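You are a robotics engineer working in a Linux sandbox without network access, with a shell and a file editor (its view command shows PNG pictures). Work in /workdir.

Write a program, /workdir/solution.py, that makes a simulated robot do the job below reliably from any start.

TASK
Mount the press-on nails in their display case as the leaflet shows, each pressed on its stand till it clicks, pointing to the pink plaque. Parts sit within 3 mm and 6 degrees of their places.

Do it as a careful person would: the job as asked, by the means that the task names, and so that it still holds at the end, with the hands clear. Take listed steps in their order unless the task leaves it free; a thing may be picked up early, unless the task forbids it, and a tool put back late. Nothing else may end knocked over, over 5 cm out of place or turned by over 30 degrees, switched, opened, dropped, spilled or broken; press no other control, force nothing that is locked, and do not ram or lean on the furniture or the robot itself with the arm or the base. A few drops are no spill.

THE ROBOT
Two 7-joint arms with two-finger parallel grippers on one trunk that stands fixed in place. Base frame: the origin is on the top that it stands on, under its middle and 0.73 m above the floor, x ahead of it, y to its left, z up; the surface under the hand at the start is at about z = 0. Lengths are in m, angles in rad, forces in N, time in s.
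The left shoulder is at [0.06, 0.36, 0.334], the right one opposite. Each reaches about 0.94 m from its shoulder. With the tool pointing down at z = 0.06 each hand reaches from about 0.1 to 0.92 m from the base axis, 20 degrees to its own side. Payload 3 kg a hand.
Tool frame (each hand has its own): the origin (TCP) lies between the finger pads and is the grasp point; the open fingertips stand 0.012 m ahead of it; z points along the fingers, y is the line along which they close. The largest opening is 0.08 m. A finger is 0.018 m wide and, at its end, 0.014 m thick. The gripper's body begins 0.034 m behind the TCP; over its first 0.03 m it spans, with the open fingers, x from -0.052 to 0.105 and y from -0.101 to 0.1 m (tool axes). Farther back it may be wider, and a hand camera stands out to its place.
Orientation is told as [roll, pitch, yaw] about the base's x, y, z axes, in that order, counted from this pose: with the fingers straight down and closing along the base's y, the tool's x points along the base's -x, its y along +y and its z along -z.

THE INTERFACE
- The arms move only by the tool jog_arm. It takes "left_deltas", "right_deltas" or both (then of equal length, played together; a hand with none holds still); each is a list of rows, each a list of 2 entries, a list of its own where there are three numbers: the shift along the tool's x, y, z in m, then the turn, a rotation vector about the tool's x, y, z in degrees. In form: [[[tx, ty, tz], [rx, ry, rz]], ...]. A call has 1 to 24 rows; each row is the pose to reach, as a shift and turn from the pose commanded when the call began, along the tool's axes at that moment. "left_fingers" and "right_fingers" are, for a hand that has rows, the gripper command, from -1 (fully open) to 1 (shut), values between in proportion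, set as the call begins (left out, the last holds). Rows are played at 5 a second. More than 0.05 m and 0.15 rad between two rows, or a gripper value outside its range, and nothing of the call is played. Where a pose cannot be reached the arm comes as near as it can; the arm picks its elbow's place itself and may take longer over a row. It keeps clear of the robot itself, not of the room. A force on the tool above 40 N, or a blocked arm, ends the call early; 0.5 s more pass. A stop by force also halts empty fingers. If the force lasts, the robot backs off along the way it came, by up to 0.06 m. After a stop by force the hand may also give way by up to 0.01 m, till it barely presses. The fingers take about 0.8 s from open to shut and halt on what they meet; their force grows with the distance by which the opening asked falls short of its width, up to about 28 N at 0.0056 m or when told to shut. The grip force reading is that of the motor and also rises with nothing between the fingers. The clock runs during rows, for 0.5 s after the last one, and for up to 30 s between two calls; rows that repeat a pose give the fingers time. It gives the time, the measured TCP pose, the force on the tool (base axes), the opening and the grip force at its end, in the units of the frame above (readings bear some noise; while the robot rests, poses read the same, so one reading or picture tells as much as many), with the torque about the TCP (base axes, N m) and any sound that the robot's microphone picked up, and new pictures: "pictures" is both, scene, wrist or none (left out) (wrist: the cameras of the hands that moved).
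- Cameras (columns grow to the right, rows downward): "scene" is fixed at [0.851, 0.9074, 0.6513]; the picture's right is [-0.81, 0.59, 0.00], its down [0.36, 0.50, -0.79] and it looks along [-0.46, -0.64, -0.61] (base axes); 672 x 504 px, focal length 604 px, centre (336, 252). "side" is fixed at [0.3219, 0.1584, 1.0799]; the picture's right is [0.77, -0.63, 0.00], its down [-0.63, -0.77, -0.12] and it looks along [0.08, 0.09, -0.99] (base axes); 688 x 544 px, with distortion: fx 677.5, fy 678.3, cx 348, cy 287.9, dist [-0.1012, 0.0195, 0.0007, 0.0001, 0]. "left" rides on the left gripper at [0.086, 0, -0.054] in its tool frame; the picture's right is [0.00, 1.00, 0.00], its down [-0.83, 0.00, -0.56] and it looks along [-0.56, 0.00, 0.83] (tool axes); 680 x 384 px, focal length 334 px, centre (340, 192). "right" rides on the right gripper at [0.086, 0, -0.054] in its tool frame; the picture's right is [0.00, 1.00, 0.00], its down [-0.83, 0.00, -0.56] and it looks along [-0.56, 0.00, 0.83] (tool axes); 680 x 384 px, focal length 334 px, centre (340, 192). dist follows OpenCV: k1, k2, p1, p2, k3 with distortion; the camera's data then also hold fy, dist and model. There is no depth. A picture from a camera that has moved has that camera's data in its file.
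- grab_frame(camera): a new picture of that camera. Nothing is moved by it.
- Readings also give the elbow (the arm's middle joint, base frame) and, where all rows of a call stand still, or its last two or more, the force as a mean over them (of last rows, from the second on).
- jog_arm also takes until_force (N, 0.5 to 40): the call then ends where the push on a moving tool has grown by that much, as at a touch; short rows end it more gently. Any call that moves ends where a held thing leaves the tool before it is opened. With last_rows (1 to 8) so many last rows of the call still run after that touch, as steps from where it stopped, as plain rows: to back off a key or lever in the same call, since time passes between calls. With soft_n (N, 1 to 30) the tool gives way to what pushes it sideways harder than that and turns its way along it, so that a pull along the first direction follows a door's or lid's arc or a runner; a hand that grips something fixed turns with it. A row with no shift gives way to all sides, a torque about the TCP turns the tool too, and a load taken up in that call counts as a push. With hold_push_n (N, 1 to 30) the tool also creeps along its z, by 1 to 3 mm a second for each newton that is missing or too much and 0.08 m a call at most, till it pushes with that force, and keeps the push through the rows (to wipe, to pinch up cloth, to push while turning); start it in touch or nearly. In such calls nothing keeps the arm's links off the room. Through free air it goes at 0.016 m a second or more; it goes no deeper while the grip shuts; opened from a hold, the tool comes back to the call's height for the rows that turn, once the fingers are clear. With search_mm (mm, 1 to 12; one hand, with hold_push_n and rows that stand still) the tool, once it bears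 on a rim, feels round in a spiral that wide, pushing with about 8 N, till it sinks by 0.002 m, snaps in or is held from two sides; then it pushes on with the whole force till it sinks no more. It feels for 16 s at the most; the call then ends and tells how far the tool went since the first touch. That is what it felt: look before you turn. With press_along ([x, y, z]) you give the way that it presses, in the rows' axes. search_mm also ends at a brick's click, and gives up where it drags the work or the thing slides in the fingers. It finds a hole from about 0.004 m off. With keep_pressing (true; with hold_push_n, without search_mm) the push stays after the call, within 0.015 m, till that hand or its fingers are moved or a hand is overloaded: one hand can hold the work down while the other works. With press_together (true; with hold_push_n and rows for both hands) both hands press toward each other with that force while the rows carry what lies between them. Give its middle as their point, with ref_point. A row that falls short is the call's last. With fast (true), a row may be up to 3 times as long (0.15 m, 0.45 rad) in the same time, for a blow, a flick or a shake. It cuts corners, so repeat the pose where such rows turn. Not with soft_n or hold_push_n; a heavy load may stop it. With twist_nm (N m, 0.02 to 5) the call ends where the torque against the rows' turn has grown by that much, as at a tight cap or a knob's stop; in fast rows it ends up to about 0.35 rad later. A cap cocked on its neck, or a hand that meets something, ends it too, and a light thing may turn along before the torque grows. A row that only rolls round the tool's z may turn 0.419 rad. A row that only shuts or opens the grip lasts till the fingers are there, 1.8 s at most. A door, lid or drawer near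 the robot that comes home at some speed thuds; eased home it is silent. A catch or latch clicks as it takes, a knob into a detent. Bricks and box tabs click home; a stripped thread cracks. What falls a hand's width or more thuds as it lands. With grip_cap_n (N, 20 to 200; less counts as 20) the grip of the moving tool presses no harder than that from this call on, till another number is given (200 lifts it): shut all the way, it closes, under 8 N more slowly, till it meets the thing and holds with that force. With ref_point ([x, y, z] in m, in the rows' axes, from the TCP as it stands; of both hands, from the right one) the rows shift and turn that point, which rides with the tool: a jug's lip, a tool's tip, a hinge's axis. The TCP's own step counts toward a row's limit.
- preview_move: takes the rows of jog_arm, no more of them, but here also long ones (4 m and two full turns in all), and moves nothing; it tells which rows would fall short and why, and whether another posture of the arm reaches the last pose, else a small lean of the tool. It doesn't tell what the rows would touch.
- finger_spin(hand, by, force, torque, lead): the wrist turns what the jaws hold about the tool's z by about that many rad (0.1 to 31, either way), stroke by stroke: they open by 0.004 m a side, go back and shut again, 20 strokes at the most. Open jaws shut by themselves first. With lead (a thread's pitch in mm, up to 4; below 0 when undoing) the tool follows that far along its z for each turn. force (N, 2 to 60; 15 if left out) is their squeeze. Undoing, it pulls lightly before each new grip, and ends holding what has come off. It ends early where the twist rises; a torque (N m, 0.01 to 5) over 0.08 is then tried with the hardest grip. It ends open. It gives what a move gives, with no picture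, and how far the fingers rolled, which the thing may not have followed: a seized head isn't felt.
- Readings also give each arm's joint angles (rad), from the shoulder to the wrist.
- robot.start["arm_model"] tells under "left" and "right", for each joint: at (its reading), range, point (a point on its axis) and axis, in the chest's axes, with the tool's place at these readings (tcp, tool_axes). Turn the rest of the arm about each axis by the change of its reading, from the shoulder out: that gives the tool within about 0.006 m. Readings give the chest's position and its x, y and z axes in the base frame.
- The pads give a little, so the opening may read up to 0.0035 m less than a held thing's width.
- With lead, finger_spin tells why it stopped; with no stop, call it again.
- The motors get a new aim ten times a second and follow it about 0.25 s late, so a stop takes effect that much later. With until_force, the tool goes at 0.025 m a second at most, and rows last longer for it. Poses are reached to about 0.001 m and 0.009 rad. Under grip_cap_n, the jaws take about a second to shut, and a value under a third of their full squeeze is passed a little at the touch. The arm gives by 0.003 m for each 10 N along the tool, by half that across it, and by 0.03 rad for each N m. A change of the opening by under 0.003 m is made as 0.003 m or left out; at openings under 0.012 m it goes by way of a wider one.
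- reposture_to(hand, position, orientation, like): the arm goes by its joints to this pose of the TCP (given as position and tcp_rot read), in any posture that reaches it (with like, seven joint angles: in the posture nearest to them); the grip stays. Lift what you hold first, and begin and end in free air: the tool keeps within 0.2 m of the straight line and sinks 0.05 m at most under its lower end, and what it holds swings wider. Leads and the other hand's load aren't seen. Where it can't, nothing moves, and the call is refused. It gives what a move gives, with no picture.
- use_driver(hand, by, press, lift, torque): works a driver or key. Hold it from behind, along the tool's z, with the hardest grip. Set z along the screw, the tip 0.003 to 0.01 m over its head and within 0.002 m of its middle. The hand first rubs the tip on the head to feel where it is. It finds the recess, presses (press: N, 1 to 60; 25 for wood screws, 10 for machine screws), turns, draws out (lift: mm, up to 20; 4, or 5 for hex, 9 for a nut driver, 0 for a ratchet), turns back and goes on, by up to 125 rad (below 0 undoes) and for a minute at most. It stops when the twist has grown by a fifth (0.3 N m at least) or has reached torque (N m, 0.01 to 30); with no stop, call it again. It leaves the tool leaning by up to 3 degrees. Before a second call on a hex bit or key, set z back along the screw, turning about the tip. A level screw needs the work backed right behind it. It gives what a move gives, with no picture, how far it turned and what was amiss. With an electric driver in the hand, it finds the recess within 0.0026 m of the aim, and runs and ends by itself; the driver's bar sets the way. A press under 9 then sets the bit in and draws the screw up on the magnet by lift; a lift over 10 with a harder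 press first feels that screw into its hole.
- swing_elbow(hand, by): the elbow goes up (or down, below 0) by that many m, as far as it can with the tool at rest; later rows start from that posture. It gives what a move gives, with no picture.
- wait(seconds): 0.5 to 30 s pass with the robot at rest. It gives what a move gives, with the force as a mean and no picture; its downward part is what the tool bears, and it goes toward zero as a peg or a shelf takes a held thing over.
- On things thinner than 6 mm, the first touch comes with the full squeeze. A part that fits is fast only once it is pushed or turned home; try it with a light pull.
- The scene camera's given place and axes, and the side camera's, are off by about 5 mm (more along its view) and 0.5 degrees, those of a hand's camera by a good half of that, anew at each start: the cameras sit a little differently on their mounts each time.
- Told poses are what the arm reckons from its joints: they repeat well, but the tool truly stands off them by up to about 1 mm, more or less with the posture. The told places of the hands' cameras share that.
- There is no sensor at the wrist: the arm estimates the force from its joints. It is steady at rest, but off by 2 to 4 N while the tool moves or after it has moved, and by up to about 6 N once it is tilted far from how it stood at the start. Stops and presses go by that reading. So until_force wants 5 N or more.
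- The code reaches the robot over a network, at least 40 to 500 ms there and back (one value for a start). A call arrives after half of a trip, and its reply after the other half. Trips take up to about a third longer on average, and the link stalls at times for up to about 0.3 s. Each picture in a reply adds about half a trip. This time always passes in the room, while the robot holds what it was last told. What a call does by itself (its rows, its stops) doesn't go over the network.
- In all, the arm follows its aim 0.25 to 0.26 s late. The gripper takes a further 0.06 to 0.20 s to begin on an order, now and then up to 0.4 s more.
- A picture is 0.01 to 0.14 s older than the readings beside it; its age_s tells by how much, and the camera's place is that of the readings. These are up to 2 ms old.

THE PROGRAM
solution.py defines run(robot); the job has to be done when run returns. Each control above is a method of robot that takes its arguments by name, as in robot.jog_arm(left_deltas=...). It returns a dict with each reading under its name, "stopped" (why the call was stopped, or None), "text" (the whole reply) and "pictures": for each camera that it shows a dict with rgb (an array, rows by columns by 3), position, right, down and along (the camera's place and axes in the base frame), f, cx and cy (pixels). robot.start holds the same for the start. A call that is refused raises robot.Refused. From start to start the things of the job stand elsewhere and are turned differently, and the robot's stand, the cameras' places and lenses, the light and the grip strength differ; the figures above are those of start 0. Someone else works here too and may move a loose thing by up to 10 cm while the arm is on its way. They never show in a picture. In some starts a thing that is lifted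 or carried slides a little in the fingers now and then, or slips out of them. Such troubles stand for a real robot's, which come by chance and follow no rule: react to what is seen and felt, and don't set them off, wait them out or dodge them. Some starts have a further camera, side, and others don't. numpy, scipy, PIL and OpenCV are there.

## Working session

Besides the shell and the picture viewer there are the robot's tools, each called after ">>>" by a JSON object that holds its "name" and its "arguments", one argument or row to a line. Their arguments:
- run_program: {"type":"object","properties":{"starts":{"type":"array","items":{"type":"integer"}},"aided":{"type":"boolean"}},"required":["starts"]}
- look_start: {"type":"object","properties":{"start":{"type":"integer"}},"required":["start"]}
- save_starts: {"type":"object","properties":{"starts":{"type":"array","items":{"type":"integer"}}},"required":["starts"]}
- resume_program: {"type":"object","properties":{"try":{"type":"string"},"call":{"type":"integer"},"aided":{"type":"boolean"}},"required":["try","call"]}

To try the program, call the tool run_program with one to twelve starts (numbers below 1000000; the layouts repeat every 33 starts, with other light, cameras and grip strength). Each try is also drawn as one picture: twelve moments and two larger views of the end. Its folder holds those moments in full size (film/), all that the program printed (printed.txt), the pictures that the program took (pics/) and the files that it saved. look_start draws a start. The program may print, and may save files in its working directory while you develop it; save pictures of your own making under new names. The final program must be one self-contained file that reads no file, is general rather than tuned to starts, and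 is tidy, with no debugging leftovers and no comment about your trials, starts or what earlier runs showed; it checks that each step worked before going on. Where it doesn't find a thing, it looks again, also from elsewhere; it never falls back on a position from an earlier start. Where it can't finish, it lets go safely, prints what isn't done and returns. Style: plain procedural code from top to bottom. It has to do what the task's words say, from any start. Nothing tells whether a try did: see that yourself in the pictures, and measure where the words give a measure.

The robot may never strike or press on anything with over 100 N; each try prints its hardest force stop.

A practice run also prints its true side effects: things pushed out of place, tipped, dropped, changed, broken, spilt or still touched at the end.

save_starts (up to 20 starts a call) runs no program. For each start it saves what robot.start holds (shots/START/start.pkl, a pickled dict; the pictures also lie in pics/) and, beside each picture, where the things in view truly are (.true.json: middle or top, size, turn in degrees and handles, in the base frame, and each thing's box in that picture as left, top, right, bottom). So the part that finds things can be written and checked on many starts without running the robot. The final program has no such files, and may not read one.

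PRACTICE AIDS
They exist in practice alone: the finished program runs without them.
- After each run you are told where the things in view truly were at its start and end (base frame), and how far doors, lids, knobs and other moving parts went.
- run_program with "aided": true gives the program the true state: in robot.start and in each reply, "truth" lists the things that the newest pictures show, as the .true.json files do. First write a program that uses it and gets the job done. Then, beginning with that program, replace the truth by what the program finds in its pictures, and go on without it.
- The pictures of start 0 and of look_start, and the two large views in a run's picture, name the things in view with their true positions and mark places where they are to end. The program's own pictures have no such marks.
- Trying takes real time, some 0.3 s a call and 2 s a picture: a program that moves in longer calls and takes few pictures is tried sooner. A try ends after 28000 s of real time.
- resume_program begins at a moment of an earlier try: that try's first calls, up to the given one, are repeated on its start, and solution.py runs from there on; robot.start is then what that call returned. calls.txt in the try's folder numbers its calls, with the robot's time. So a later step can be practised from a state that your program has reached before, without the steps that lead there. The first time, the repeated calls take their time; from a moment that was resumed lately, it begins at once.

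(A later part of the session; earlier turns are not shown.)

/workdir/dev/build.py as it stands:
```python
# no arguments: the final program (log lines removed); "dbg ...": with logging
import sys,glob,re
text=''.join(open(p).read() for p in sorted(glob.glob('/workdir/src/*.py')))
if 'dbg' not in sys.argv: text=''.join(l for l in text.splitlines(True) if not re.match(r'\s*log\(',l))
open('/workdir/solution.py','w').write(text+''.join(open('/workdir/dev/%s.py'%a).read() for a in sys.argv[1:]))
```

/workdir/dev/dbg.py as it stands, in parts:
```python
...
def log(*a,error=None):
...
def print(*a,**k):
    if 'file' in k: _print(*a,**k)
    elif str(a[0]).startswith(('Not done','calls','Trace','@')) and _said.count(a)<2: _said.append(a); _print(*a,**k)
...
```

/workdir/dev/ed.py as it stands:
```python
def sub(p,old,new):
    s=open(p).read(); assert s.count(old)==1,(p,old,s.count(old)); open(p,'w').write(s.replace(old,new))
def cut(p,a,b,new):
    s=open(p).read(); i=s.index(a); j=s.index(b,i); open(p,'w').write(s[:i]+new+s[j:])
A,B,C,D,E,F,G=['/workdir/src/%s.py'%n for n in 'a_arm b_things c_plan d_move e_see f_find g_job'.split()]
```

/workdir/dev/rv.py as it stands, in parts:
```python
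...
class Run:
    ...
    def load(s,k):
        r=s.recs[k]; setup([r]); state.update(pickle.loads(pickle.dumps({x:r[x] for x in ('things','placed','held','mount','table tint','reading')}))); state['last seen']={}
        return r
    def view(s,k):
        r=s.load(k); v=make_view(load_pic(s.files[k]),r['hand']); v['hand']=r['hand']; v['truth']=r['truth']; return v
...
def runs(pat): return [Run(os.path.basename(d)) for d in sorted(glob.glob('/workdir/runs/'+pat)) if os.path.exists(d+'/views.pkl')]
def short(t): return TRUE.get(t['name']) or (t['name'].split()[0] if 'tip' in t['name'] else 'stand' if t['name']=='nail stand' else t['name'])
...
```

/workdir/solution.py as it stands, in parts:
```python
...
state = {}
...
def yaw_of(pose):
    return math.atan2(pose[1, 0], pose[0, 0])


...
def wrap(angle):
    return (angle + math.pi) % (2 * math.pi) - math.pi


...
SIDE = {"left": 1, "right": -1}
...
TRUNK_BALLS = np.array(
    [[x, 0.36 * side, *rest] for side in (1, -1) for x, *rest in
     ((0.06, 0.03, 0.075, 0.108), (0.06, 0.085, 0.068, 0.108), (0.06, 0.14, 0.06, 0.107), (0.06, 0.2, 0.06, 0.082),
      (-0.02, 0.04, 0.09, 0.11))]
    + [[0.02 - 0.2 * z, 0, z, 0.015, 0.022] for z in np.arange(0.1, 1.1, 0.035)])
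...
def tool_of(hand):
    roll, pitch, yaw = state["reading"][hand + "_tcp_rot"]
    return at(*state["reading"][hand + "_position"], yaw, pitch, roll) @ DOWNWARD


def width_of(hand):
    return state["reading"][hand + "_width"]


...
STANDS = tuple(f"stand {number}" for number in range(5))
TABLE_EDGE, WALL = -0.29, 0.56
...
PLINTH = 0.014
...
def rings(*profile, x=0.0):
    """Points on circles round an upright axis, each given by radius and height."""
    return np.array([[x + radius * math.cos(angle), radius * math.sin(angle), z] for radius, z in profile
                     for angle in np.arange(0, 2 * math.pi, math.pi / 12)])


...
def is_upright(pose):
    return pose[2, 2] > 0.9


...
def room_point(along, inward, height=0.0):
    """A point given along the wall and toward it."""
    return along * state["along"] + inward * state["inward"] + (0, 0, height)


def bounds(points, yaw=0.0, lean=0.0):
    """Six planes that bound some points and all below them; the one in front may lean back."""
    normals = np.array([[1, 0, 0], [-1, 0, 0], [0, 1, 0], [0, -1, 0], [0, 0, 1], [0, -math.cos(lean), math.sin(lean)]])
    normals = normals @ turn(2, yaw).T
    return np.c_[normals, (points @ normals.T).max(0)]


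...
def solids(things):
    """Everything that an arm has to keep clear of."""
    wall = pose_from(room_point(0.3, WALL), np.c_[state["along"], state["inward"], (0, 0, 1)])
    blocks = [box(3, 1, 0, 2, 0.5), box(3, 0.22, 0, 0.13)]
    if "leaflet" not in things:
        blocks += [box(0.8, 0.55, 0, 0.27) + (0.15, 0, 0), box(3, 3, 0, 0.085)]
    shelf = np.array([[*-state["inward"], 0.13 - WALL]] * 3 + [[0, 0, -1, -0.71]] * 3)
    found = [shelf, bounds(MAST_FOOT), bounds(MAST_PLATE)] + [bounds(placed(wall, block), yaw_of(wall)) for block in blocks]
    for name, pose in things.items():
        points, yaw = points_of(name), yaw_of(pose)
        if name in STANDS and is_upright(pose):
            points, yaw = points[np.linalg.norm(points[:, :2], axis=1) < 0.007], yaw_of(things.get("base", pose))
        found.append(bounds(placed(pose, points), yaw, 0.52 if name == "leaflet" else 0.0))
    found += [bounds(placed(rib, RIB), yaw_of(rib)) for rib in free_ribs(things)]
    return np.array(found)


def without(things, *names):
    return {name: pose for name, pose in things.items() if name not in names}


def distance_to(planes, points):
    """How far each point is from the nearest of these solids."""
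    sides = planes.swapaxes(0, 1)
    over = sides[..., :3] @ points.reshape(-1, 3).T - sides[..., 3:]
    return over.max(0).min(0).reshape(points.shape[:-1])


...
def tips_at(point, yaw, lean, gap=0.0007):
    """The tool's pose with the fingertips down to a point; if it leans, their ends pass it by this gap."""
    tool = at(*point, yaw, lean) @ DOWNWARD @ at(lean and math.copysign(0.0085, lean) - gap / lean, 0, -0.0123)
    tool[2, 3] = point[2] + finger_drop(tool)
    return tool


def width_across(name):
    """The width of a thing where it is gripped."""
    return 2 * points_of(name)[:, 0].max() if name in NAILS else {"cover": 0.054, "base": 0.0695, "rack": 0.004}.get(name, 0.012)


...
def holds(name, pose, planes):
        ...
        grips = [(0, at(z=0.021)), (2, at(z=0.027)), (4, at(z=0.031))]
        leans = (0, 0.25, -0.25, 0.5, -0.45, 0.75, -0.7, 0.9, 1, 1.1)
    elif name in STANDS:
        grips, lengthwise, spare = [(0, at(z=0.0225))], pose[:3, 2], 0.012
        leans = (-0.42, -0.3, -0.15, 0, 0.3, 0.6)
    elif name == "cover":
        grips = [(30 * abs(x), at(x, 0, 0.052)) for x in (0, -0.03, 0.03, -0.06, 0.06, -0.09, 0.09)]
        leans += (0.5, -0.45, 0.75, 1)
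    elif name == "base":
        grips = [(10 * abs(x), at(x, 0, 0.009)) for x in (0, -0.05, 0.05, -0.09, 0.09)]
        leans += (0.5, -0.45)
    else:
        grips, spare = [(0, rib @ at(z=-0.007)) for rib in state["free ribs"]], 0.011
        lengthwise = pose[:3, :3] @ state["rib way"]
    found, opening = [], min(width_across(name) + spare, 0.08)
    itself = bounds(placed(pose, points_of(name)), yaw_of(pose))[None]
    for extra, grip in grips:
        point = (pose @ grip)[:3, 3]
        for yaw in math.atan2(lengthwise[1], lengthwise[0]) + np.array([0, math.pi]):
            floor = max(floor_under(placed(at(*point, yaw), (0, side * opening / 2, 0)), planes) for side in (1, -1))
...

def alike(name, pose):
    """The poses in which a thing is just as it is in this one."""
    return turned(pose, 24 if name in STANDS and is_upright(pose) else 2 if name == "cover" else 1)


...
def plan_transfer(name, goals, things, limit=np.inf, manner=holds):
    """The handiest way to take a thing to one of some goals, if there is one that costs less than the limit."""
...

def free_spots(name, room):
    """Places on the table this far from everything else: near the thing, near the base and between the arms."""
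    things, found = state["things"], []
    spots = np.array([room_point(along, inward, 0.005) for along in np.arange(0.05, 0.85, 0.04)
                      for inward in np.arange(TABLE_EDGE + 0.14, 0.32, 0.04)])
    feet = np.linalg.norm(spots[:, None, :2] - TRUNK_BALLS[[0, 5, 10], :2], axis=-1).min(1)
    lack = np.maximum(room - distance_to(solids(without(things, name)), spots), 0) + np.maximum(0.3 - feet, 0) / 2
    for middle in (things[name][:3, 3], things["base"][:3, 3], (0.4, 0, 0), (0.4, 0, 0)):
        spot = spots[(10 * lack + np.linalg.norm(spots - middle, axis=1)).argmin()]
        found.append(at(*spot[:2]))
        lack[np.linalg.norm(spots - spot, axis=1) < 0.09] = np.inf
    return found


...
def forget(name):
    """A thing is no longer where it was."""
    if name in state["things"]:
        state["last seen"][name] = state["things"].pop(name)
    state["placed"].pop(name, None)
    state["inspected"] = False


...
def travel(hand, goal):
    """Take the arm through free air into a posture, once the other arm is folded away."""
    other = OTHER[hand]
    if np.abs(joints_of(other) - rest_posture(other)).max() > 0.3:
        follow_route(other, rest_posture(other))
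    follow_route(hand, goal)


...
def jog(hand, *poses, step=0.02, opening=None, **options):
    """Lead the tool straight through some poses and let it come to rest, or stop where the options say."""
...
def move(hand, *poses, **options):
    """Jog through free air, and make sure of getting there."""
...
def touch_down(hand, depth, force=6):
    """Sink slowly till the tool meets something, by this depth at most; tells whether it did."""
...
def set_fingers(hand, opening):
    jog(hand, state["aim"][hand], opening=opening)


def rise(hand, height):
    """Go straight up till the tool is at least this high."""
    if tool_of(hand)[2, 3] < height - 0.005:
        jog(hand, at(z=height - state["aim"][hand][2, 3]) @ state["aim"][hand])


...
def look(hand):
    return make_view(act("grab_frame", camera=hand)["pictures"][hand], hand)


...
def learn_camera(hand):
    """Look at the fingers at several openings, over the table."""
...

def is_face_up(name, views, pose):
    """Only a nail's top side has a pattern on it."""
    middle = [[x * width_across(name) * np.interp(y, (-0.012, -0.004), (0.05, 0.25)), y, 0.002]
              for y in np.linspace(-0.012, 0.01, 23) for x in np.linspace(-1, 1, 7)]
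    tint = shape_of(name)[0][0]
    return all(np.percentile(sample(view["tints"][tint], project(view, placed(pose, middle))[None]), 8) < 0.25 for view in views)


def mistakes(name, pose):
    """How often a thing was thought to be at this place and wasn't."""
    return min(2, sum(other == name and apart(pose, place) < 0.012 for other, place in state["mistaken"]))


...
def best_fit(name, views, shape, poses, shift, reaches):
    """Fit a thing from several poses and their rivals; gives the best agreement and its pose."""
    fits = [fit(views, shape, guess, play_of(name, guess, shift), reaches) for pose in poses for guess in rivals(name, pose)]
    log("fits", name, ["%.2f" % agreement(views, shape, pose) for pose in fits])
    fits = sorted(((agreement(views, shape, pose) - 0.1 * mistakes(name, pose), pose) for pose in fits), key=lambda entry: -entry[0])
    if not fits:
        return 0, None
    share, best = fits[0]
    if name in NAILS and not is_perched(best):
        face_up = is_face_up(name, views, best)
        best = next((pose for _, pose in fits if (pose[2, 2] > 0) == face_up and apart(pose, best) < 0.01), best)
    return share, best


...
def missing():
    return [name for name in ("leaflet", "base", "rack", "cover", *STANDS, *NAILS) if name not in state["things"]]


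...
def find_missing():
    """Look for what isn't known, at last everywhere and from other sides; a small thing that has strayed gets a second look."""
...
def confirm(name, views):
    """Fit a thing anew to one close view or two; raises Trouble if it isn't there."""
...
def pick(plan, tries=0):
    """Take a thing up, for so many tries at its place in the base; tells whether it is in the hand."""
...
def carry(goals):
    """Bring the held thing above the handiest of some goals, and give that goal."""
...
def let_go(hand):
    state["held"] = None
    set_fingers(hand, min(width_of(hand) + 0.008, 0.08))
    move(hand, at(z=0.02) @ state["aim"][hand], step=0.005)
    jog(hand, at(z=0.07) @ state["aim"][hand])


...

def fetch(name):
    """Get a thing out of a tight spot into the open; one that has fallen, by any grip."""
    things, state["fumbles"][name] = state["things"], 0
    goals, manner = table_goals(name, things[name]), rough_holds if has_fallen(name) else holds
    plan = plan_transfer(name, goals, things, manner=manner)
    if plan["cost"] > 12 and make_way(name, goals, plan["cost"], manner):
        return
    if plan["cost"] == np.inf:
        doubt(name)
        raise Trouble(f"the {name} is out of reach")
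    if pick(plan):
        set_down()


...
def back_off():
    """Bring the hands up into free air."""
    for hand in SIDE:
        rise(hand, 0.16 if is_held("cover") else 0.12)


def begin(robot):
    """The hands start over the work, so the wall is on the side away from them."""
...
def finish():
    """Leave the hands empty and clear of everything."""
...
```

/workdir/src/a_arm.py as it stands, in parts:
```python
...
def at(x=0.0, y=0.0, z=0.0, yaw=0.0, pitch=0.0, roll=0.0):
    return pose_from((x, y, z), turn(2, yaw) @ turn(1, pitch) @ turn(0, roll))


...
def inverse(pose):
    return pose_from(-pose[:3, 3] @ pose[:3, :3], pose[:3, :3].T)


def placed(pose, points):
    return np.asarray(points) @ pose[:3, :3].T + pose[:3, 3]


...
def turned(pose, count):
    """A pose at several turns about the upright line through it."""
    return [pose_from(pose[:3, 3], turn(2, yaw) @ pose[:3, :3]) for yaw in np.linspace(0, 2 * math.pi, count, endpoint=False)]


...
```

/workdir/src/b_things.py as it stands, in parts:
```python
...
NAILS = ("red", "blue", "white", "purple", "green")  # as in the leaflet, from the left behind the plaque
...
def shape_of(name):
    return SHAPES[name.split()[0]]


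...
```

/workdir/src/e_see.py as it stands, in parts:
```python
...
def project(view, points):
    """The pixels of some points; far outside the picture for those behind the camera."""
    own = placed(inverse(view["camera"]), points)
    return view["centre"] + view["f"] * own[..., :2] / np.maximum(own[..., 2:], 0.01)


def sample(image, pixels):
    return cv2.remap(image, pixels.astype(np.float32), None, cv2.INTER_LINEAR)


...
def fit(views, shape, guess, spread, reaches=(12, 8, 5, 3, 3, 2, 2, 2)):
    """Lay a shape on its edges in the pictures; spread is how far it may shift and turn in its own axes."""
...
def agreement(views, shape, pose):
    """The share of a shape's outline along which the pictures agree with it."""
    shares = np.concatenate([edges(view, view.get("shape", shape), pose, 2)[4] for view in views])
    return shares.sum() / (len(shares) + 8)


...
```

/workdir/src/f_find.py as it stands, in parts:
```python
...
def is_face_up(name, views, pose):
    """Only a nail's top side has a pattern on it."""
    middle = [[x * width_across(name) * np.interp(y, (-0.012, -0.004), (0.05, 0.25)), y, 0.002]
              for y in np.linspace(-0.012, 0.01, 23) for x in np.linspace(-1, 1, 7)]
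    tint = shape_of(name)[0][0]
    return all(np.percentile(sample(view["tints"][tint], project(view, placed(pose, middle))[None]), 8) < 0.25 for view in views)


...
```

View /tmp/v.png

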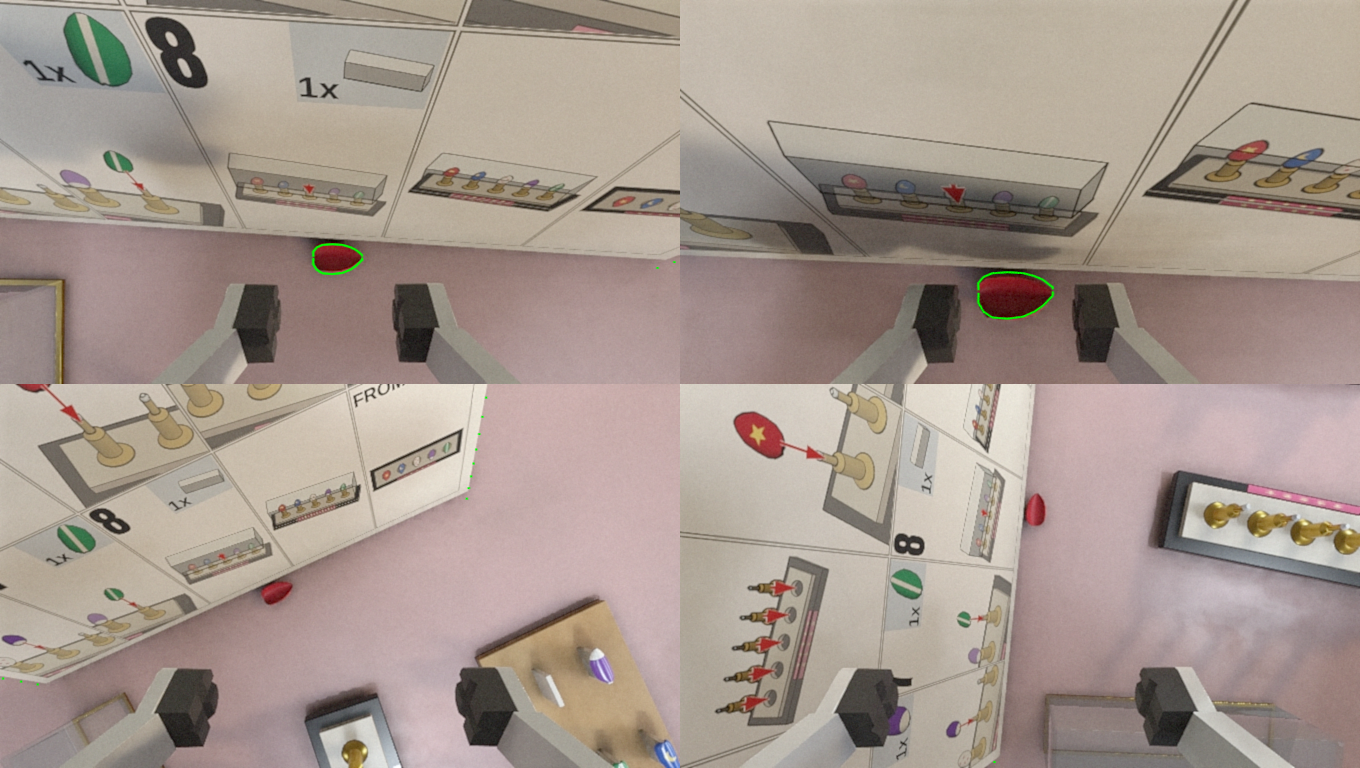

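```bash
cd /workdir/dev && cat exp_drop.py | head -40; cat > fu.py <<'E'
# dataset of lying nails: rectified patches
from rv import *
D=[]
for R in runs('04[0-9]_*')+runs('03[89]_*')+runs('05*'):
    for k,r in enumerate(R.recs):
        ts=[t for t in r['truth'] or [] if 'tip' in t['name'] and t['centre'][2]<.026 and (t['tilt']<15 or t['tilt']>160) and not (r['held'] and r['held']['name']==short(t))]
        if not ts: continue
        try: v=R.view(k)
        except Exception as e: continue
        for t in ts:
            n=short(t); up=t['tilt']<90
            c=at(*t['centre']); own=placed(inverse(v['camera']),c[:3,3]); px=project(v,c[:3,3])
            if own[2]>.56 or not(20<px[0]<660 and 20<px[1]<364) or sample(v['open'],px[None,None])[0,0]<1: continue
            g=at(*t['centre'],math.radians(t['yaw']),0,0 if up else math.pi)
            fits=[fit([v],shape_of(n),p,[.001,.001,.0005,.003,.003,.03],(5,3,2,2)) for p in turned(g,1 if up else 2)]
            sh=[agreement([v],shape_of(n),p) for p in fits]; p=fits[np.argmax(sh)]
            if max(sh)<.3: continue
            P=[]
            for q in (p,fit([v],shape_of(n),p@at(pitch=math.pi),[.002,.002,.0005,.003,.003,.06],(5,3,2,2))):
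                Y,X=np.meshgrid(np.linspace(-.018,.018,73),np.linspace(-.012,.012,49),indexing='ij')
                P.append((sample(v['rgb'],project(v,placed(q,np.stack([X,Y,0*X+.002],-1)))),sample(v['tints'][shape_of(n)[0][0]],project(v,placed(q,np.stack([X,Y,0*X+.002],-1)))),agreement([v],shape_of(n),q),is_face_up(n,[v],q)))
            ray=c[:3,3]-v['camera'][:3,3]
            D.append(dict(run=R.d[-12:],k=k,n=n,up=up,d=np.linalg.norm(ray),slant=math.acos(-ray[2]/np.linalg.norm(ray)),P=P,c=t['centre']))
pickle.dump(D,open('/tmp/fu.pkl','wb'))
for n in NAILS:
    for up in (1,0):
        print(n,'up' if up else 'down',[('%d/%d'%(sum(e['P'][0][3] for e in s),len(s))) for lo,hi in ((0,.16),(.16,.26),(.26,.38),(.38,1)) for s in [[e for e in D if e['n']==n and e['up']==up and lo<e['d']<=hi]]])
E
time timeout 570 python3 fu.py
```

```text
# ---- development only: the program itself lets parts fall, to practise picking them up again
P_NAIL,P_STAND=.4,.15
_carry=carry; _dropped=set(); _skip=set(); _rng=[]
def carry(goals):
    held=state['held']; n,hand=held['name'],held['hand']
    if not _rng: _rng.append(np.random.default_rng(int(1e6*sum(state['robot'].start['pictures']['scene']['position']))%99991))
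    rng=_rng[0]
    if n not in _dropped and n!='cover':
        _dropped.add(n)
        if rng.random()<(P_NAIL if n in NAILS else P_STAND):
            u=rng.random(); aim=state['aim'][hand]; log('DROP',n,'%.2f'%u)
            if u<.25: jog(hand,at(*rng.normal(0,.004,2),-rng.uniform(0,.07))@aim)
            elif u<.75:
                d=(goals[0]-aim)[:2,3]*rng.uniform(.1,.6); d*=min(1,.15/np.linalg.norm(d))
                j,c=usable_postures(hand,at(*d,.03)@aim,solids(without(state['things'],n)))
                if len(j): travel(hand,j[(c+np.abs(j-joints_of(hand)).max(1)).argmin()])
            else: _carry(goals); jog(hand,at(*rng.normal(0,.006,2),-rng.uniform(0,.06))@state['aim'][hand])
            state['held']=None; set_fingers(hand,width_of(hand)+.01); forget(n)
            raise Trouble(f'the {n} slipped out (test)')
    return _carry(goals)
_steps=steps_left; _missing=missing; _back=back_off; _count=collections.Counter()
def steps_left(): return [s for s in _steps() if s[1][0] not in _skip]
def missing(): return [n for n in _missing() if n not in _skip]
def back_off():
    if steps_left():
        n=steps_left()[0][1][0]; _count[n]+=1+3*(n not in state['things'] and _count[n]>2)*0
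        if n in NAILS and not state['held'] and (_count[n]>22 or state['setbacks']>6): _skip.add(n); print('@skipped',n); log('TROUBLE skipped',n)
    _back()
red up ['30/30', '34/34', '86/86', '1/1']
red down ['2/25', '2/31', '1/116', '0/30']
blue up ['20/20', '30/30', '59/59', '41/42']
blue down ['0/4', '0/4', '0/15', '0/2']
white up ['17/17', '17/17', '68/68', '4/8']
white down ['1/5', '0/12', '0/49', '0/4']
purple up ['30/30', '36/36', '77/77', '53/53']
purple down ['0/6', '0/12', '0/57', '0/0']
green up ['28/28', '83/116', '3/151', '2/8']
green down ['1/15', '0/16', '0/46', '0/0']
real	4m39.965s
user	4m26.696s
sys	0m3.124s
```

```bash
cd /workdir/dev && cat > fu2.py <<'E'
import pickle,numpy as np,cv2
D=pickle.load(open('/tmp/fu.pkl','rb')); rng=np.random.default_rng(0); rows=[]
def row(sel,n=22):
    s=[e for e in D if sel(e)]; s=[s[i] for i in rng.permutation(len(s))[:n]]
    ims=[(255*(e['P'][0][0][...,::-1]/255)**.7).astype('uint8') for e in s]; return np.hstack(ims+[0*ims[0]]*(n-len(ims)))
for up in (1,0):
    for lo,hi in ((0,.26),(.26,1)): rows.append(row(lambda e:e['n']=='green' and e['up']==up and lo<e['d']<=hi))
rows.append(row(lambda e:not e['up'] and e['P'][0][3]))
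rows.append(row(lambda e:not e['up'] and e['n']!='green'))
rows.append(row(lambda e:e['up'] and e['n']!='green' and e['d']>.26))
cv2.imwrite('/tmp/v.png',np.vstack(rows))
E
python3 fu2.py
```

```text
(no output)
```

View /tmp/v.png

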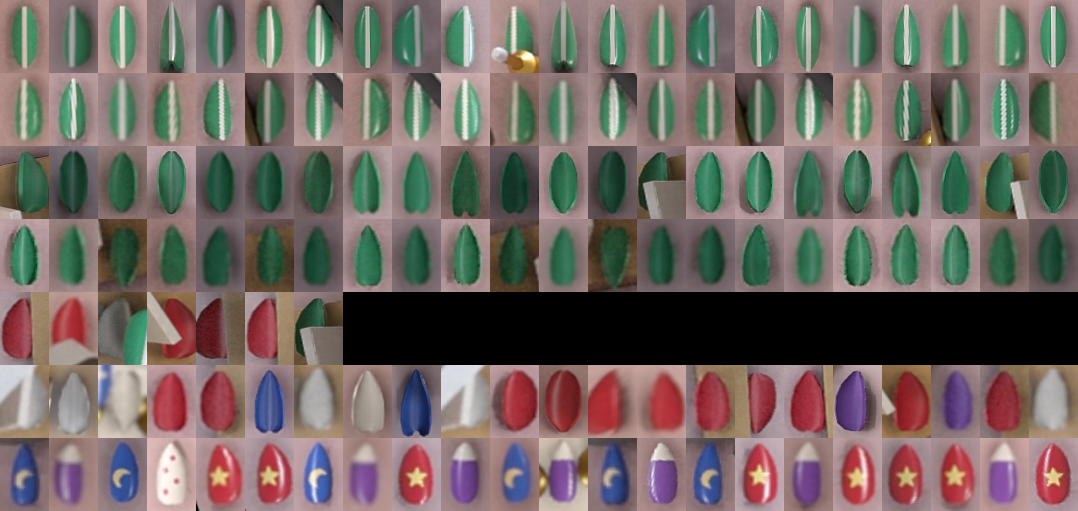

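```bash
cd /workdir/dev && cat > fu3.py <<'E'
import pickle,numpy as np,cv2
D=pickle.load(open('/tmp/fu.pkl','rb')); W=dict(red=.0177,blue=.0149,white=.0161,purple=.0149,green=.0137)
def mid(n,img,w=.25):
    m=np.array([[x*W[n]*np.interp(y,(-.012,-.004),(.05,w)),y] for y in np.linspace(-.012,.01,23) for x in np.linspace(-1,1,7)])
    return cv2.remap(img,((m+(.012,.018))/.0005)[None].astype('float32'),None,1)[0]
def f_sat(e,i):
    c=np.log(mid(e['n'],e['P'][i][0])+4); s=c.max(1)-c.min(1); return np.percentile(s,8)
def f_rel(e,i):
    c=np.log(mid(e['n'],e['P'][i][0])+4); s=c.max(1)-c.min(1); return np.percentile(s,8)/np.percentile(s,85)
def f_rg(e,i):
    c=np.log(mid(e['n'],e['P'][i][0])+4); s=c[:,1]-c[:,0]; return np.percentile(s,12)/np.percentile(s,88)
def f_tint(e,i): return np.percentile(mid(e['n'],e['P'][i][1]),8)
for f in (f_sat,f_rel,f_rg):
  for n in W:
    if f is f_rg and n!='green': continue
    print(f.__name__,n.ljust(6),*[('up' if up else 'down')+str(np.percentile([f(e,i) for e in D if e['n']==n and e['up']==up for i in (0,1)],(50,90,98,100) if up else (0,3,10,50)).round(2)) for up in (1,0)])
E
python3 fu3.py
```

```text
f_sat red    up[0.65 0.89 0.98 1.04] down[0.15 0.53 0.74 1.06]
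f_sat blue   up[0.2  0.33 0.68 1.02] down[0.2  0.26 0.45 0.94]
f_sat white  up[0.09 0.2  0.22 0.24] down[0.   0.01 0.01 0.01]
f_sat purple up[0.12 0.17 0.26 0.71] down[0.19 0.31 0.52 0.69]
f_sat green  up[0.07 0.2  0.52 0.79] down[0.07 0.19 0.49 0.79]
f_rel red    up[0.39 0.5  0.56 0.67] down[0.09 0.32 0.49 0.67]
f_rel blue   up[0.15 0.25 0.5  0.65] down[0.19 0.22 0.32 0.7 ]
f_rel white  up[0.41 0.63 0.73 0.75] down[0.   0.09 0.14 0.35]
f_rel purple up[0.13 0.19 0.28 0.81] down[0.19 0.33 0.56 0.69]
f_rel green  up[0.08 0.26 0.49 0.7 ] down[0.06 0.2  0.46 0.68]
f_rg green  up[-0.01  0.13  0.56  0.71] down[-0.17 -0.12  0.46  0.7 ]
```

```bash
cd /workdir/dev && cat >> fu3.py <<'E'
print('true pose only')
def f_abs(e,i):
    c=np.log(mid(e['n'],e['P'][i][0])+4); return np.percentile(c[:,1]-c[:,0],8)
for f in (f_rg,f_abs):
    print(f.__name__,*[('up' if up else 'down')+str(np.percentile([f(e,int(e['P'][1][2]>e['P'][0][2])) for e in D if e['n']=='green' and e['up']==up],(50,90,98,100) if up else (0,3,10,50)).round(2)) for up in (1,0)])
E
python3 fu3.py | tail -3; grep -n "hold_push" *.py | head -3 | cut -c1-220
```

```text
true pose only
f_rg up[-0.01  0.04  0.12  0.35] down[-0.15  0.46  0.56  0.71]
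f_abs up[-0.02  0.03  0.09  0.32] down[-0.14  0.49  0.56  0.8 ]
```

```bash
cd /workdir/dev && cat > /tmp/e2.py <<'E'
import sys; sys.path.insert(0,'/workdir/dev')
from ed import *
cut(F,"def is_face_up(","def mistakes(",'''def shows_pattern(name, view, pose):
    """Only a nail's top side has a pattern; the green one's is a thin stripe, which from afar merely makes it paler."""
    middle = [[x * width_across(name) * np.interp(y, (-0.012, -0.004), (0.05, 0.25)), y, 0.002]
              for y in np.linspace(-0.012, 0.01, 23) for x in np.linspace(-1, 1, 7)]
    greenness = np.log((view["rgb"][..., 1] + 4) / (view["rgb"][..., 0] + 4))
    plain = greenness if name == "green" else view["tints"][shape_of(name)[0][0]]
    return np.percentile(sample(plain, project(view, placed(pose, middle))[None]), 8) < 0.25


''')
sub(F,"face_up = is_face_up(name, views, best)","face_up = all(shows_pattern(name, view, best) for view in views)")
sub(B,'''        found.append(bounds(placed(pose, points), yaw, 0.52''','''        if name == "base":
            found.append(bounds(placed(pose, points[points[:, 2] > PLINTH]), yaw))
            points = points[points[:, 2] <= PLINTH]
        found.append(bounds(placed(pose, points), yaw, 0.52''')
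sub(C,'''def alike(name, pose):''','''def rubs(name, pose, planes):
    """The ways to set the shut fingertips on a thing that lies about, so as to drag it."""
    top = placed(pose, (0, 0, 0.018)) + (0, 0, 0.006) if name in STANDS else pose[:3, 3] + (0, 0, 0.0035)
    return [(3 * abs(lean) + 500 * short, inverse(pose) @ tips_at(placed(at(*top, yaw), (short, 0, 0)), yaw, lean), 0)
            for yaw in np.arange(0, 6.2, math.pi / 8) for lean in (0, 0.3, -0.3, 0.6, 0.8, 1)
            for short in (0, 0.003)[:1 + (lean > 0.5)]]


def alike(name, pose):''')
cut(C,"def free_spots(name, room):","    for middle in (things[name]",'''def crowding(name, spots, room):
    """How much some places on the table lack of this much room for a thing, and of a fair distance from the robot."""
    feet = np.linalg.norm(spots[:, None, :2] - TRUNK_BALLS[[0, 5, 10], :2], axis=-1).min(1)
    return np.maximum(room - distance_to(solids(without(state["things"], name)), spots), 0) + np.maximum(0.3 - feet, 0) / 2


def ways_out(name):
    """The roomiest of the poses to which a lying thing can be dragged, not toward the table's edge if that is near."""
    pose = state["things"][name]
    shifts = rings((0.07, 0))
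    ends = (pose[:3, 3] + shifts) * (1, 1, 0)
    paths = pose[:3, 3] + (0, 0, 0.004) + np.linspace(0.2 * shifts, shifts, 12)
    gap = distance_to(solids(without(state["things"], name)), paths).min(0)
    lack = (crowding(name, ends, 0.09) + 10 * np.maximum(0.012 - gap, 0)
            + 3 * np.maximum(TABLE_EDGE + 0.1 - ends @ state["inward"], 0))
    return [at(*shift) @ pose for shift in shifts[lack < lack.min() + 0.015]]


def free_spots(name, room):
    """Places on the table this far from everything else: near the thing, near the base and between the arms."""
    things, found = state["things"], []
    spots = np.array([room_point(along, inward, 0.005) for along in np.arange(0.05, 0.85, 0.04)
                      for inward in np.arange(TABLE_EDGE + 0.14, 0.32, 0.04)])
    lack = crowding(name, spots, room)
''')
sub(G,'''def fetch(name):''','''def drag(plan):
    """Pull a lying thing over the table under the shut fingertips."""
    name, hand = plan["name"], plan["hand"]
    log("plan drag", name, hand, "cost %.1f" % plan["cost"], "lean %.2f" % math.asin((plan["pose"] @ plan["hold"])[2, 0]))
    learn_camera(hand)
    travel(hand, plan["joints"])
    set_fingers(hand, 0.05)
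    tool = at(*(confirm(name, [look(hand)]) - plan["pose"])[:2, 3]) @ plan["pose"] @ plan["hold"]
    set_fingers(hand, 0)
    move(hand, at(z=0.05) @ tool, at(z=0.008) @ tool, until_force=12)
    touch_down(hand, 0.017, 5)
    jog(hand, plan["goal"] @ inverse(plan["pose"]) @ state["aim"][hand], step=0.004, hold_push_n=6, press_along=(-tool[2, :3]).tolist())
    state["things"][name], state["aim"][hand] = plan["goal"], tool_of(hand)
    forget(name)
    let_go(hand)


def fetch(name):''')
E
python3 /tmp/e2.py; sed -i 's/is_face_up(n,\[v\],q)/shows_pattern(n,v,q)/' fu.py
cat > exp_drag.py <<'E'

# ---- development only: drag practice
def _run(robot):
    begin(robot); rng=np.random.default_rng(int(1e6*sum(robot.start['pictures']['scene']['position']))%99991)
    for hand in SIDE: rise(hand,.34)
    find_missing(); th=state['things']
    def tru(n):
        ts=[t for t in state['robot'].truth if short(t)==n.split()[0]]; p=(th.get(n) if n in th else state['last seen'][n])
        return min(ts,key=lambda t:np.linalg.norm(placed(p,(0,0,.02*(n in STANDS)))-t['centre']))
    def try_drag(n,want):
        man=lambda *a:[w for w in rubs(*a) if want is None or abs(math.asin((a[1]@w[1])[2,0])-want)<.05]
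        plan=plan_transfer(n,ways_out(n),th,manner=man)
        if plan['cost']==np.inf: log('DRAG',n,'no plan',want); return
        a=tru(n); gap=distance_to(solids(without(th,n)),th[n][:3,3][None])[0]; d=(plan['goal']-plan['pose'])[:2,3]/.07
        tool=plan['pose']@plan['hold']; way=math.degrees(wrap(math.atan2(d[1],d[0])-yaw_of(tool)))
        drag(plan); back_off(); find_missing(); b=tru(n); m=(np.array(b['centre'])-a['centre'])[:2]
        log('DRAG',n,'lean %.1f way %.0f gap %.0f z %.0f tilt %s->%s moved %.0f aside %.0f'%(math.asin(tool[2,0]),way,1000*gap,1000*a['centre'][2],a['tilt'],b['tilt'],1000*m@d,1000*m@(-d[1],d[0])))
    for n in [*rng.permutation(NAILS)[:4],STANDS[0]]:
        n=str(n)
        try:
            back_off(); find_missing()
            spots=[th['base']@at(x,s*.046) for x in rng.uniform(-.09,.09,3) for s in (1,-1)] if rng.random()<.65 else [th['leaflet']@at(x,-.135) for x in rng.uniform(-.18,.18,4)]
            goals=[g for sp in spots for g in turned(at(*sp[:2,3],.021 if rng.random()<.6 else .06)@at(pitch=.6*(n in STANDS)),8)]
            plan=plan_transfer(n,goals,th)
            if plan['cost']==np.inf or not pick(plan): continue
            h=state['held']; hand=h['hand']; goal=carry(goals); move(hand,goal@h['hold'],until_force=8)
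            state['held']=None; set_fingers(hand,width_of(hand)+.01); forget(n); back_off(); find_missing()
            for want in (None,rng.choice([0,.3,-.3]),rng.choice([.6,.8,1])):
                if n in NAILS or not is_upright(th[n]): try_drag(n,want)
        except (Trouble,robot.Refused) as e:
            log('TROUBLE',e)
            if state['held']: finish()
            if missing(): 
                try: back_off(); find_missing()
                except Trouble: break
    finish()
E
cd .. && python3 dev/build.py dbg exp_drag && tail -60 solution.py | grep -n "_run" | head; cd dev; cat > /tmp/t.py <<'E'
import sys; sys.path.insert(0,'/workdir/dev')
from rv import *
for run,k,n in (('044_start361',103,'green'),('045_start378',151,'red'),('044_start334',-3,'green')):
    R=Run(run); r=R.load(k); state.update({x:r[x] for x in ('free ribs','rib way','last seen')}); th=state['things']
    if n not in th: th[n]=r['last seen'][n]
    t=time.time(); g=ways_out(n); p=plan_transfer(n,g,th,manner=rubs)
    print(run,th[n][:3,3],len(g),'cost %.1f'%p['cost'],p.get('hand'),'hold' in p and (math.asin((p['pose']@p['hold'])[2,0]),(p['goal']-p['pose'])[:2,3],(p['pose']@p['hold'])[:2,0]),'%.1fs'%(time.time()-t))
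E
python3 /tmp/t.py
```

```text
14:_run=run
22:    try: _run(r)
27:def _run(robot):
044_start361 [ 0.34 -0.37  0.  ] 2 cost 2.5 right (0.5999999999999992, array([0.06, 0.03]), array([-0.76,  0.32])) 0.0s
045_start378 [ 0.53 -0.06  0.  ] 7 cost 1.7 right (-0.29999999999999993, array([-0.07, -0.02]), array([-0.68, -0.68])) 0.1s
044_start334 [0.16 0.22 0.  ] 2 cost 4.2 right (-1.2246700164183147e-16, array([0.07, 0.  ]), array([-0., -1.])) 0.1s
```

>>> {"name": "run_program", "arguments": {
  "starts": [403,406,418,426,428,407],
  "aided": true
}}

```text
start 403: the program ran to its end; ended at 507 s after 259 calls; force stops 0; side effects: none; picture: runs/046_start403/film.png
truly, at the start (base frame, m): nail display base middle [0.325, 0.171, 0.011], turned -135.0 degrees; nail stand middle [0.449, 0.081, 0.023], turned 114.0 degrees; nail stand middle [0.273, 0.378, 0.023], turned 35.0 degrees; nail stand middle [0.311, 0.024, 0.023], turned 9.0 degrees; nail stand middle [0.248, 0.221, 0.023], turned 1.0 degrees; nail stand middle [0.238, 0.325, 0.023], turned -152.0 degrees; clear cover middle [0.486, 0.208, 0.034], turned -137.0 degrees; red nail tip middle [0.223, -0.046, 0.03], turned -124.0 degrees; blue nail tip middle [0.114, -0.047, 0.03], turned -124.0 degrees; white nail tip middle [0.162, 0.017, 0.03], turned 56.0 degrees; purple nail tip middle [0.201, -0.085, 0.03], turned 56.0 degrees; green nail tip middle [0.136, -0.014, 0.031], turned -124.0 degrees; leaflet middle [0.627, -0.02, 0.133], turned -134.0 degrees; nail polish bottle middle [0.909, 0.124, 0.037], turned -131.0 degrees
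truly, at the end (base frame, m): nail display base middle [0.325, 0.171, 0.011], turned -135.0 degrees; nail stand middle [0.449, 0.081, 0.023], turned 114.0 degrees; nail stand middle [0.273, 0.378, 0.023], turned 35.0 degrees; nail stand middle [0.311, 0.024, 0.023], turned 9.0 degrees; nail stand middle [0.415, 0.008, 0.007], turned 50.0 degrees; nail stand middle [0.238, 0.325, 0.023], turned -152.0 degrees; clear cover middle [0.487, 0.209, 0.034], turned -137.0 degrees; red nail tip middle [0.223, -0.046, 0.03], turned -124.0 degrees; blue nail tip middle [0.186, 0.163, 0.003], turned -94.0 degrees; white nail tip middle [0.162, 0.017, 0.03], turned 56.0 degrees; purple nail tip middle [0.429, 0.036, 0.003], turned 155.0 degrees; green nail tip middle [0.325, 0.104, 0.01], turned -15.0 degrees; leaflet middle [0.629, -0.022, 0.133], turned -134.0 degrees; nail drying block middle [0.179, -0.043, 0.016], turned -124.0 degrees; nail polish bottle middle [0.194, -0.541, 0.037], turned -149.0 degrees
calls 259 pics 62 real 464 cpu 30

start 406: the program ran to its end; ended at 666 s after 333 calls; force stops 0; side effects: none; picture: runs/046_start406/film.png
truly, at the start (base frame, m): nail display base middle [0.335, 0.227, 0.011], turned -142.0 degrees; nail stand middle [0.38, 0.43, 0.023], turned -101.0 degrees; nail stand middle [0.422, 0.347, 0.023], turned 30.0 degrees; nail stand middle [0.538, 0.453, 0.023], turned 38.0 degrees; nail stand middle [0.589, 0.326, 0.023], turned -153.0 degrees; nail stand middle [0.484, 0.084, 0.023], turned -94.0 degrees; clear cover middle [0.63, 0.277, 0.034], turned -132.0 degrees; red nail tip middle [0.301, -0.035, 0.03], turned -120.0 degrees; blue nail tip middle [0.192, -0.043, 0.03], turned -120.0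 degrees; white nail tip middle [0.236, 0.024, 0.03], turned 60.0 degrees; purple nail tip middle [0.282, -0.075, 0.03], turned 60.0 degrees; green nail tip middle [0.212, -0.009, 0.031], turned -120.0 degrees; leaflet middle [0.591, -0.036, 0.133], turned -144.0 degrees; nail drying block middle [0.257, -0.035, 0.016], turned -120.0 degrees
truly, at the end (base frame, m): nail display base middle [0.335, 0.227, 0.011], turned -142.0 degrees; nail stand middle [0.38, 0.43, 0.023], turned -101.0 degrees; nail stand middle [0.398, 0.121, 0.007], turned -154.0 degrees; nail stand middle [0.538, 0.453, 0.023], turned 38.0 degrees; nail stand middle [0.589, 0.326, 0.023], turned -153.0 degrees; nail stand middle [0.484, 0.084, 0.023], turned -94.0 degrees; clear cover middle [0.63, 0.277, 0.034], turned -132.0 degrees; red nail tip middle [0.659, 0.144, 0.003], turned -144.0 degrees; blue nail tip middle [0.445, 0.168, 0.003], turned -166.0 degrees; white nail tip middle [0.412, 0.401, 0.003], turned 12.0 degrees; purple nail tip middle [0.282, -0.075, 0.03], turned 60.0 degrees; green nail tip middle [0.418, 0.053, 0.003], turned 95.0 degrees; nail drying block middle [0.257, -0.035, 0.016], turned -120.0 degrees; leaflet middle [0.593, -0.037, 0.133], turned -144.0 degrees; nail polish bottle middle [0.265, -0.47, 0.037], turned -149.0 degrees; nail polish bottle middle [0.209, -0.576, 0.037], turned -128.0 degrees
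calls 333 pics 77 real 581 cpu 34

start 418: the program ran to its end; ended at 452 s after 231 calls; force stops 0; side effects: none; picture: runs/046_start418/film.png
truly, at the start (base frame, m): nail display base middle [0.283, -0.225, 0.011], turned 139.0 degrees; nail stand middle [0.128, -0.172, 0.023], turned -17.0 degrees; nail stand middle [0.273, -0.362, 0.023], turned -130.0 degrees; nail stand middle [0.461, -0.381, 0.023], turned 53.0 degrees; nail stand middle [0.03, -0.142, 0.023], turned -7.0 degrees; nail stand middle [0.223, -0.047, 0.023], turned -143.0 degrees; clear cover middle [0.385, -0.078, 0.034], turned -167.0 degrees; red nail tip middle [0.577, -0.267, 0.03], turned -42.0 degrees; blue nail tip middle [0.563, -0.376, 0.03], turned -42.0 degrees; white nail tip middle [0.506, -0.319, 0.03], turned 138.0 degrees; purple nail tip middle [0.612, -0.294, 0.03], turned 138.0 degrees; green nail tip middle [0.533, -0.349, 0.031], turned -42.0 degrees; leaflet middle [0.617, 0.026, 0.133], turned -44.0 degrees; nail drying block middle [0.568, -0.31, 0.016], turned -42.0 degrees
truly, at the end (base frame, m): nail display base middle [0.283, -0.225, 0.011], turned 139.0 degrees; nail stand middle [0.128, -0.172, 0.023], turned -17.0 degrees; nail stand middle [0.273, -0.362, 0.023], turned -130.0 degrees; nail stand middle [0.461, -0.381, 0.023], turned 53.0 degrees; nail stand middle [0.522, -0.14, 0.023], turned 98.0 degrees; nail stand middle [0.223, -0.047, 0.023], turned -143.0 degrees; clear cover middle [0.384, -0.078, 0.034], turned -167.0 degrees; red nail tip middle [0.292, -0.142, 0.003], turned -174.0 degrees; blue nail tip middle [0.487, -0.243, 0.003], turned -178.0 degrees; white nail tip middle [0.506, -0.319, 0.03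], turned 138.0 degrees; purple nail tip middle [0.612, -0.294, 0.03], turned 138.0 degrees; green nail tip middle [0.43, -0.169, 0.003], turned -26.0 degrees; leaflet middle [0.619, 0.03, 0.133], turned -44.0 degrees; nail polish bottle middle [0.371, 0.414, 0.037], turned -41.0 degrees; nail drying block middle [0.568, -0.31, 0.016], turned -42.0 degrees; nail polish bottle middle [0.265, 0.47, 0.037], turned -37.0 degrees
calls 231 pics 52 real 418 cpu 25

start 426: the program ran to its end; ended at 403 s after 226 calls; force stops 0; side effects: none; picture: runs/046_start426/film.png
truly, at the start (base frame, m): nail display base middle [0.312, 0.002, 0.011], turned -77.0 degrees; nail stand middle [0.299, -0.174, 0.023], turned 78.0 degrees; nail stand middle [0.226, -0.154, 0.023], turned 4.0 degrees; nail stand middle [0.123, -0.154, 0.023], turned -104.0 degrees; nail stand middle [0.104, 0.0, 0.023], turned -84.0 degrees; nail stand middle [0.167, -0.225, 0.023], turned 169.0 degrees; clear cover middle [0.496, -0.188, 0.034], turned 137.0 degrees; red nail tip middle [0.51, -0.344, 0.03], turned -50.0 degrees; blue nail tip middle [0.481, -0.449, 0.03], turned -50.0 degrees; white nail tip middle [0.432, -0.386, 0.03], turned 130.0 degrees; purple nail tip middle [0.541, -0.375, 0.03], turned 130.0 degrees; green nail tip middle [0.455, -0.418, 0.031], turned -50.0 degrees; leaflet middle [0.688, -0.016, 0.133], turned -50.0 degrees; nail drying block middle [0.495, -0.385, 0.016], turned -50.0 degrees
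truly, at the end (base frame, m): nail display base middle [0.312, 0.002, 0.011], turned -77.0 degrees; nail stand middle [0.299, -0.174, 0.023], turned 78.0 degrees; nail stand middle [0.049, -0.044, 0.007], turned 120.0 degrees; nail stand middle [0.123, -0.154, 0.023], turned -104.0 degrees; nail stand middle [0.104, 0.0, 0.023], turned -84.0 degrees; nail stand middle [0.167, -0.225, 0.023], turned 169.0 degrees; clear cover middle [0.496, -0.188, 0.034], turned 137.0 degrees; red nail tip middle [0.593, -0.076, 0.003], turned -111.0 degrees; blue nail tip middle [0.394, 0.063, 0.003], turned 140.0 degrees; white nail tip middle [0.432, -0.386, 0.03], turned 130.0 degrees; purple nail tip middle [0.613, -0.157, 0.003], turned 88.0 degrees; green nail tip middle [0.693, -0.337, 0.003], turned 90.0 degrees; nail polish bottle middle [0.371, 0.414, 0.037], turned -41.0 degrees; nail polish bottle middle [0.265, 0.47, 0.037], turned -37.0 degrees; skin lotion bottle middle [0.208, 0.576, 0.07], turned -59.0 degrees
calls 226 pics 55 real 388 cpu 27

start 428: the program ran to its end; ended at 472 s after 264 calls; force stops 0; side effects: none; picture: runs/046_start428/film.png
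truly, at the start (base frame, m): nail display base middle [0.349, 0.226, 0.011], turned 41.0 degrees; nail stand middle [0.489, 0.343, 0.023], turned -16.0 degrees; nail stand middle [0.247, 0.304, 0.023], turned -47.0 degrees; nail stand middle [0.379, 0.403, 0.023], turned 137.0 degrees; nail stand middle [0.353, 0.335, 0.023], turned -42.0 degrees; nail stand middle [0.456, 0.218, 0.023], turned -38.0 degrees; clear cover middle [0.482, 0.078, 0.034], turned 27.0 degrees; red nail tip middle [0.269, -0.055, 0.03], turned -148.0 degrees; blue nail tip middle [0.17, -0.011, 0.03], turned -148.0 degrees; white nail tip middle [0.239, 0.028, 0.03], turned 32.0 degrees; purple nail tip middle [0.234, -0.081, 0.03], turned 32.0 degrees; green nail tip middle [0.204, 0.01, 0.031], turned -148.0 degrees; leaflet middle [0.635, -0.033, 0.133], turned -136.0 degrees
truly, at the end (base frame, m): nail display base middle [0.349, 0.226, 0.011], turned 41.0 degrees; nail stand middle [0.344, 0.08, 0.007], turned -103.0 degrees; nail stand middle [0.247, 0.304, 0.023], turned -47.0 degrees; nail stand middle [0.379, 0.403, 0.023], turned 137.0 degrees; nail stand middle [0.353, 0.335, 0.023], turned -42.0 degrees; nail stand middle [0.456, 0.218, 0.023], turned -38.0 degrees; clear cover middle [0.486, 0.073, 0.034], turned 29.0 degrees; red nail tip middle [0.611, 0.284, 0.003], turned 156.0 degrees; blue nail tip middle [0.348, -0.069, 0.003], turned 96.0 degrees; white nail tip middle [0.479, 0.119, 0.003], turned 88.0 degrees; purple nail tip middle [0.661, 0.245, 0.003], turned 112.0 degrees; green nail tip middle [0.204, 0.01, 0.031], turned -148.0 degrees; nail drying block middle [0.231, -0.034, 0.016], turned -148.0 degrees; leaflet middle [0.635, -0.033, 0.133],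 turned -136.0 degrees; nail polish bottle middle [0.265, -0.47, 0.037], turned -149.0 degrees; nail polish bottle middle [0.209, -0.576, 0.037], turned -128.0 degrees
calls 264 pics 60 real 450 cpu 28

start 407: the program ran to its end; ended at 482 s after 254 calls; force stops 0; side effects: none; picture: runs/046_start407/film.png
truly, at the start (base frame, m): nail display base middle [0.232, -0.148, 0.011], turned -77.0 degrees; nail stand middle [0.293, -0.415, 0.023], turned -27.0 degrees; nail stand middle [0.331, 0.018, 0.023], turned 30.0 degrees; nail stand middle [0.439, -0.096, 0.023], turned 106.0 degrees; nail stand middle [0.379, -0.309, 0.023], turned 164.0 degrees; nail stand middle [0.388, -0.24, 0.023], turned 121.0 degrees; clear cover middle [0.552, -0.237, 0.034], turned -43.0 degrees; red nail tip middle [0.46, -0.396, 0.03], turned -61.0 degrees; blue nail tip middle [0.412, -0.494, 0.03], turned -61.0 degrees; white nail tip middle [0.376, -0.423, 0.03], turned 119.0 degrees; purple nail tip middle [0.485, -0.432, 0.03], turned 119.0 degrees; green nail tip middle [0.393, -0.459, 0.031], turned -61.0 degrees; leaflet middle [0.652, -0.049, 0.133], turned -40.0 degrees; nail drying block middle [0.438, -0.434, 0.016], turned -61.0 degrees
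truly, at the end (base frame, m): nail display base middle [0.232, -0.148, 0.011], turned -77.0 degrees; nail stand middle [0.293, -0.415, 0.023], turned -27.0 degrees; nail stand middle [0.668, -0.285, 0.007], turned -46.0 degrees; nail stand middle [0.439, -0.096, 0.023], turned 106.0 degrees; nail stand middle [0.379, -0.309, 0.023], turned 164.0 degrees; nail stand middle [0.388, -0.24, 0.023], turned 121.0 degrees; clear cover middle [0.552, -0.237, 0.034], turned -43.0 degrees; red nail tip middle [0.313, -0.054, 0.003], turned 117.0 degrees; blue nail tip middle [0.589, -0.212, 0.003], turned -10.0 degrees; white nail tip middle [0.601, -0.219, 0.003], turned 148.0 degrees; purple nail tip middle [0.485, -0.432, 0.03], turned 119.0 degrees; green nail tip middle [0.381, -0.176, 0.003], turned -44.0 degrees; leaflet middle [0.652, -0.049, 0.133], turned -40.0 degrees; nail polish bottle middle [0.265, 0.47, 0.037], turned -37.0 degrees; nail drying block middle [0.438, -0.434, 0.016], turned -61.0 degrees; skin lotion bottle middle [0.208, 0.576, 0.07], turned -59.0 degrees
calls 254 pics 58 real 451 cpu 26
```

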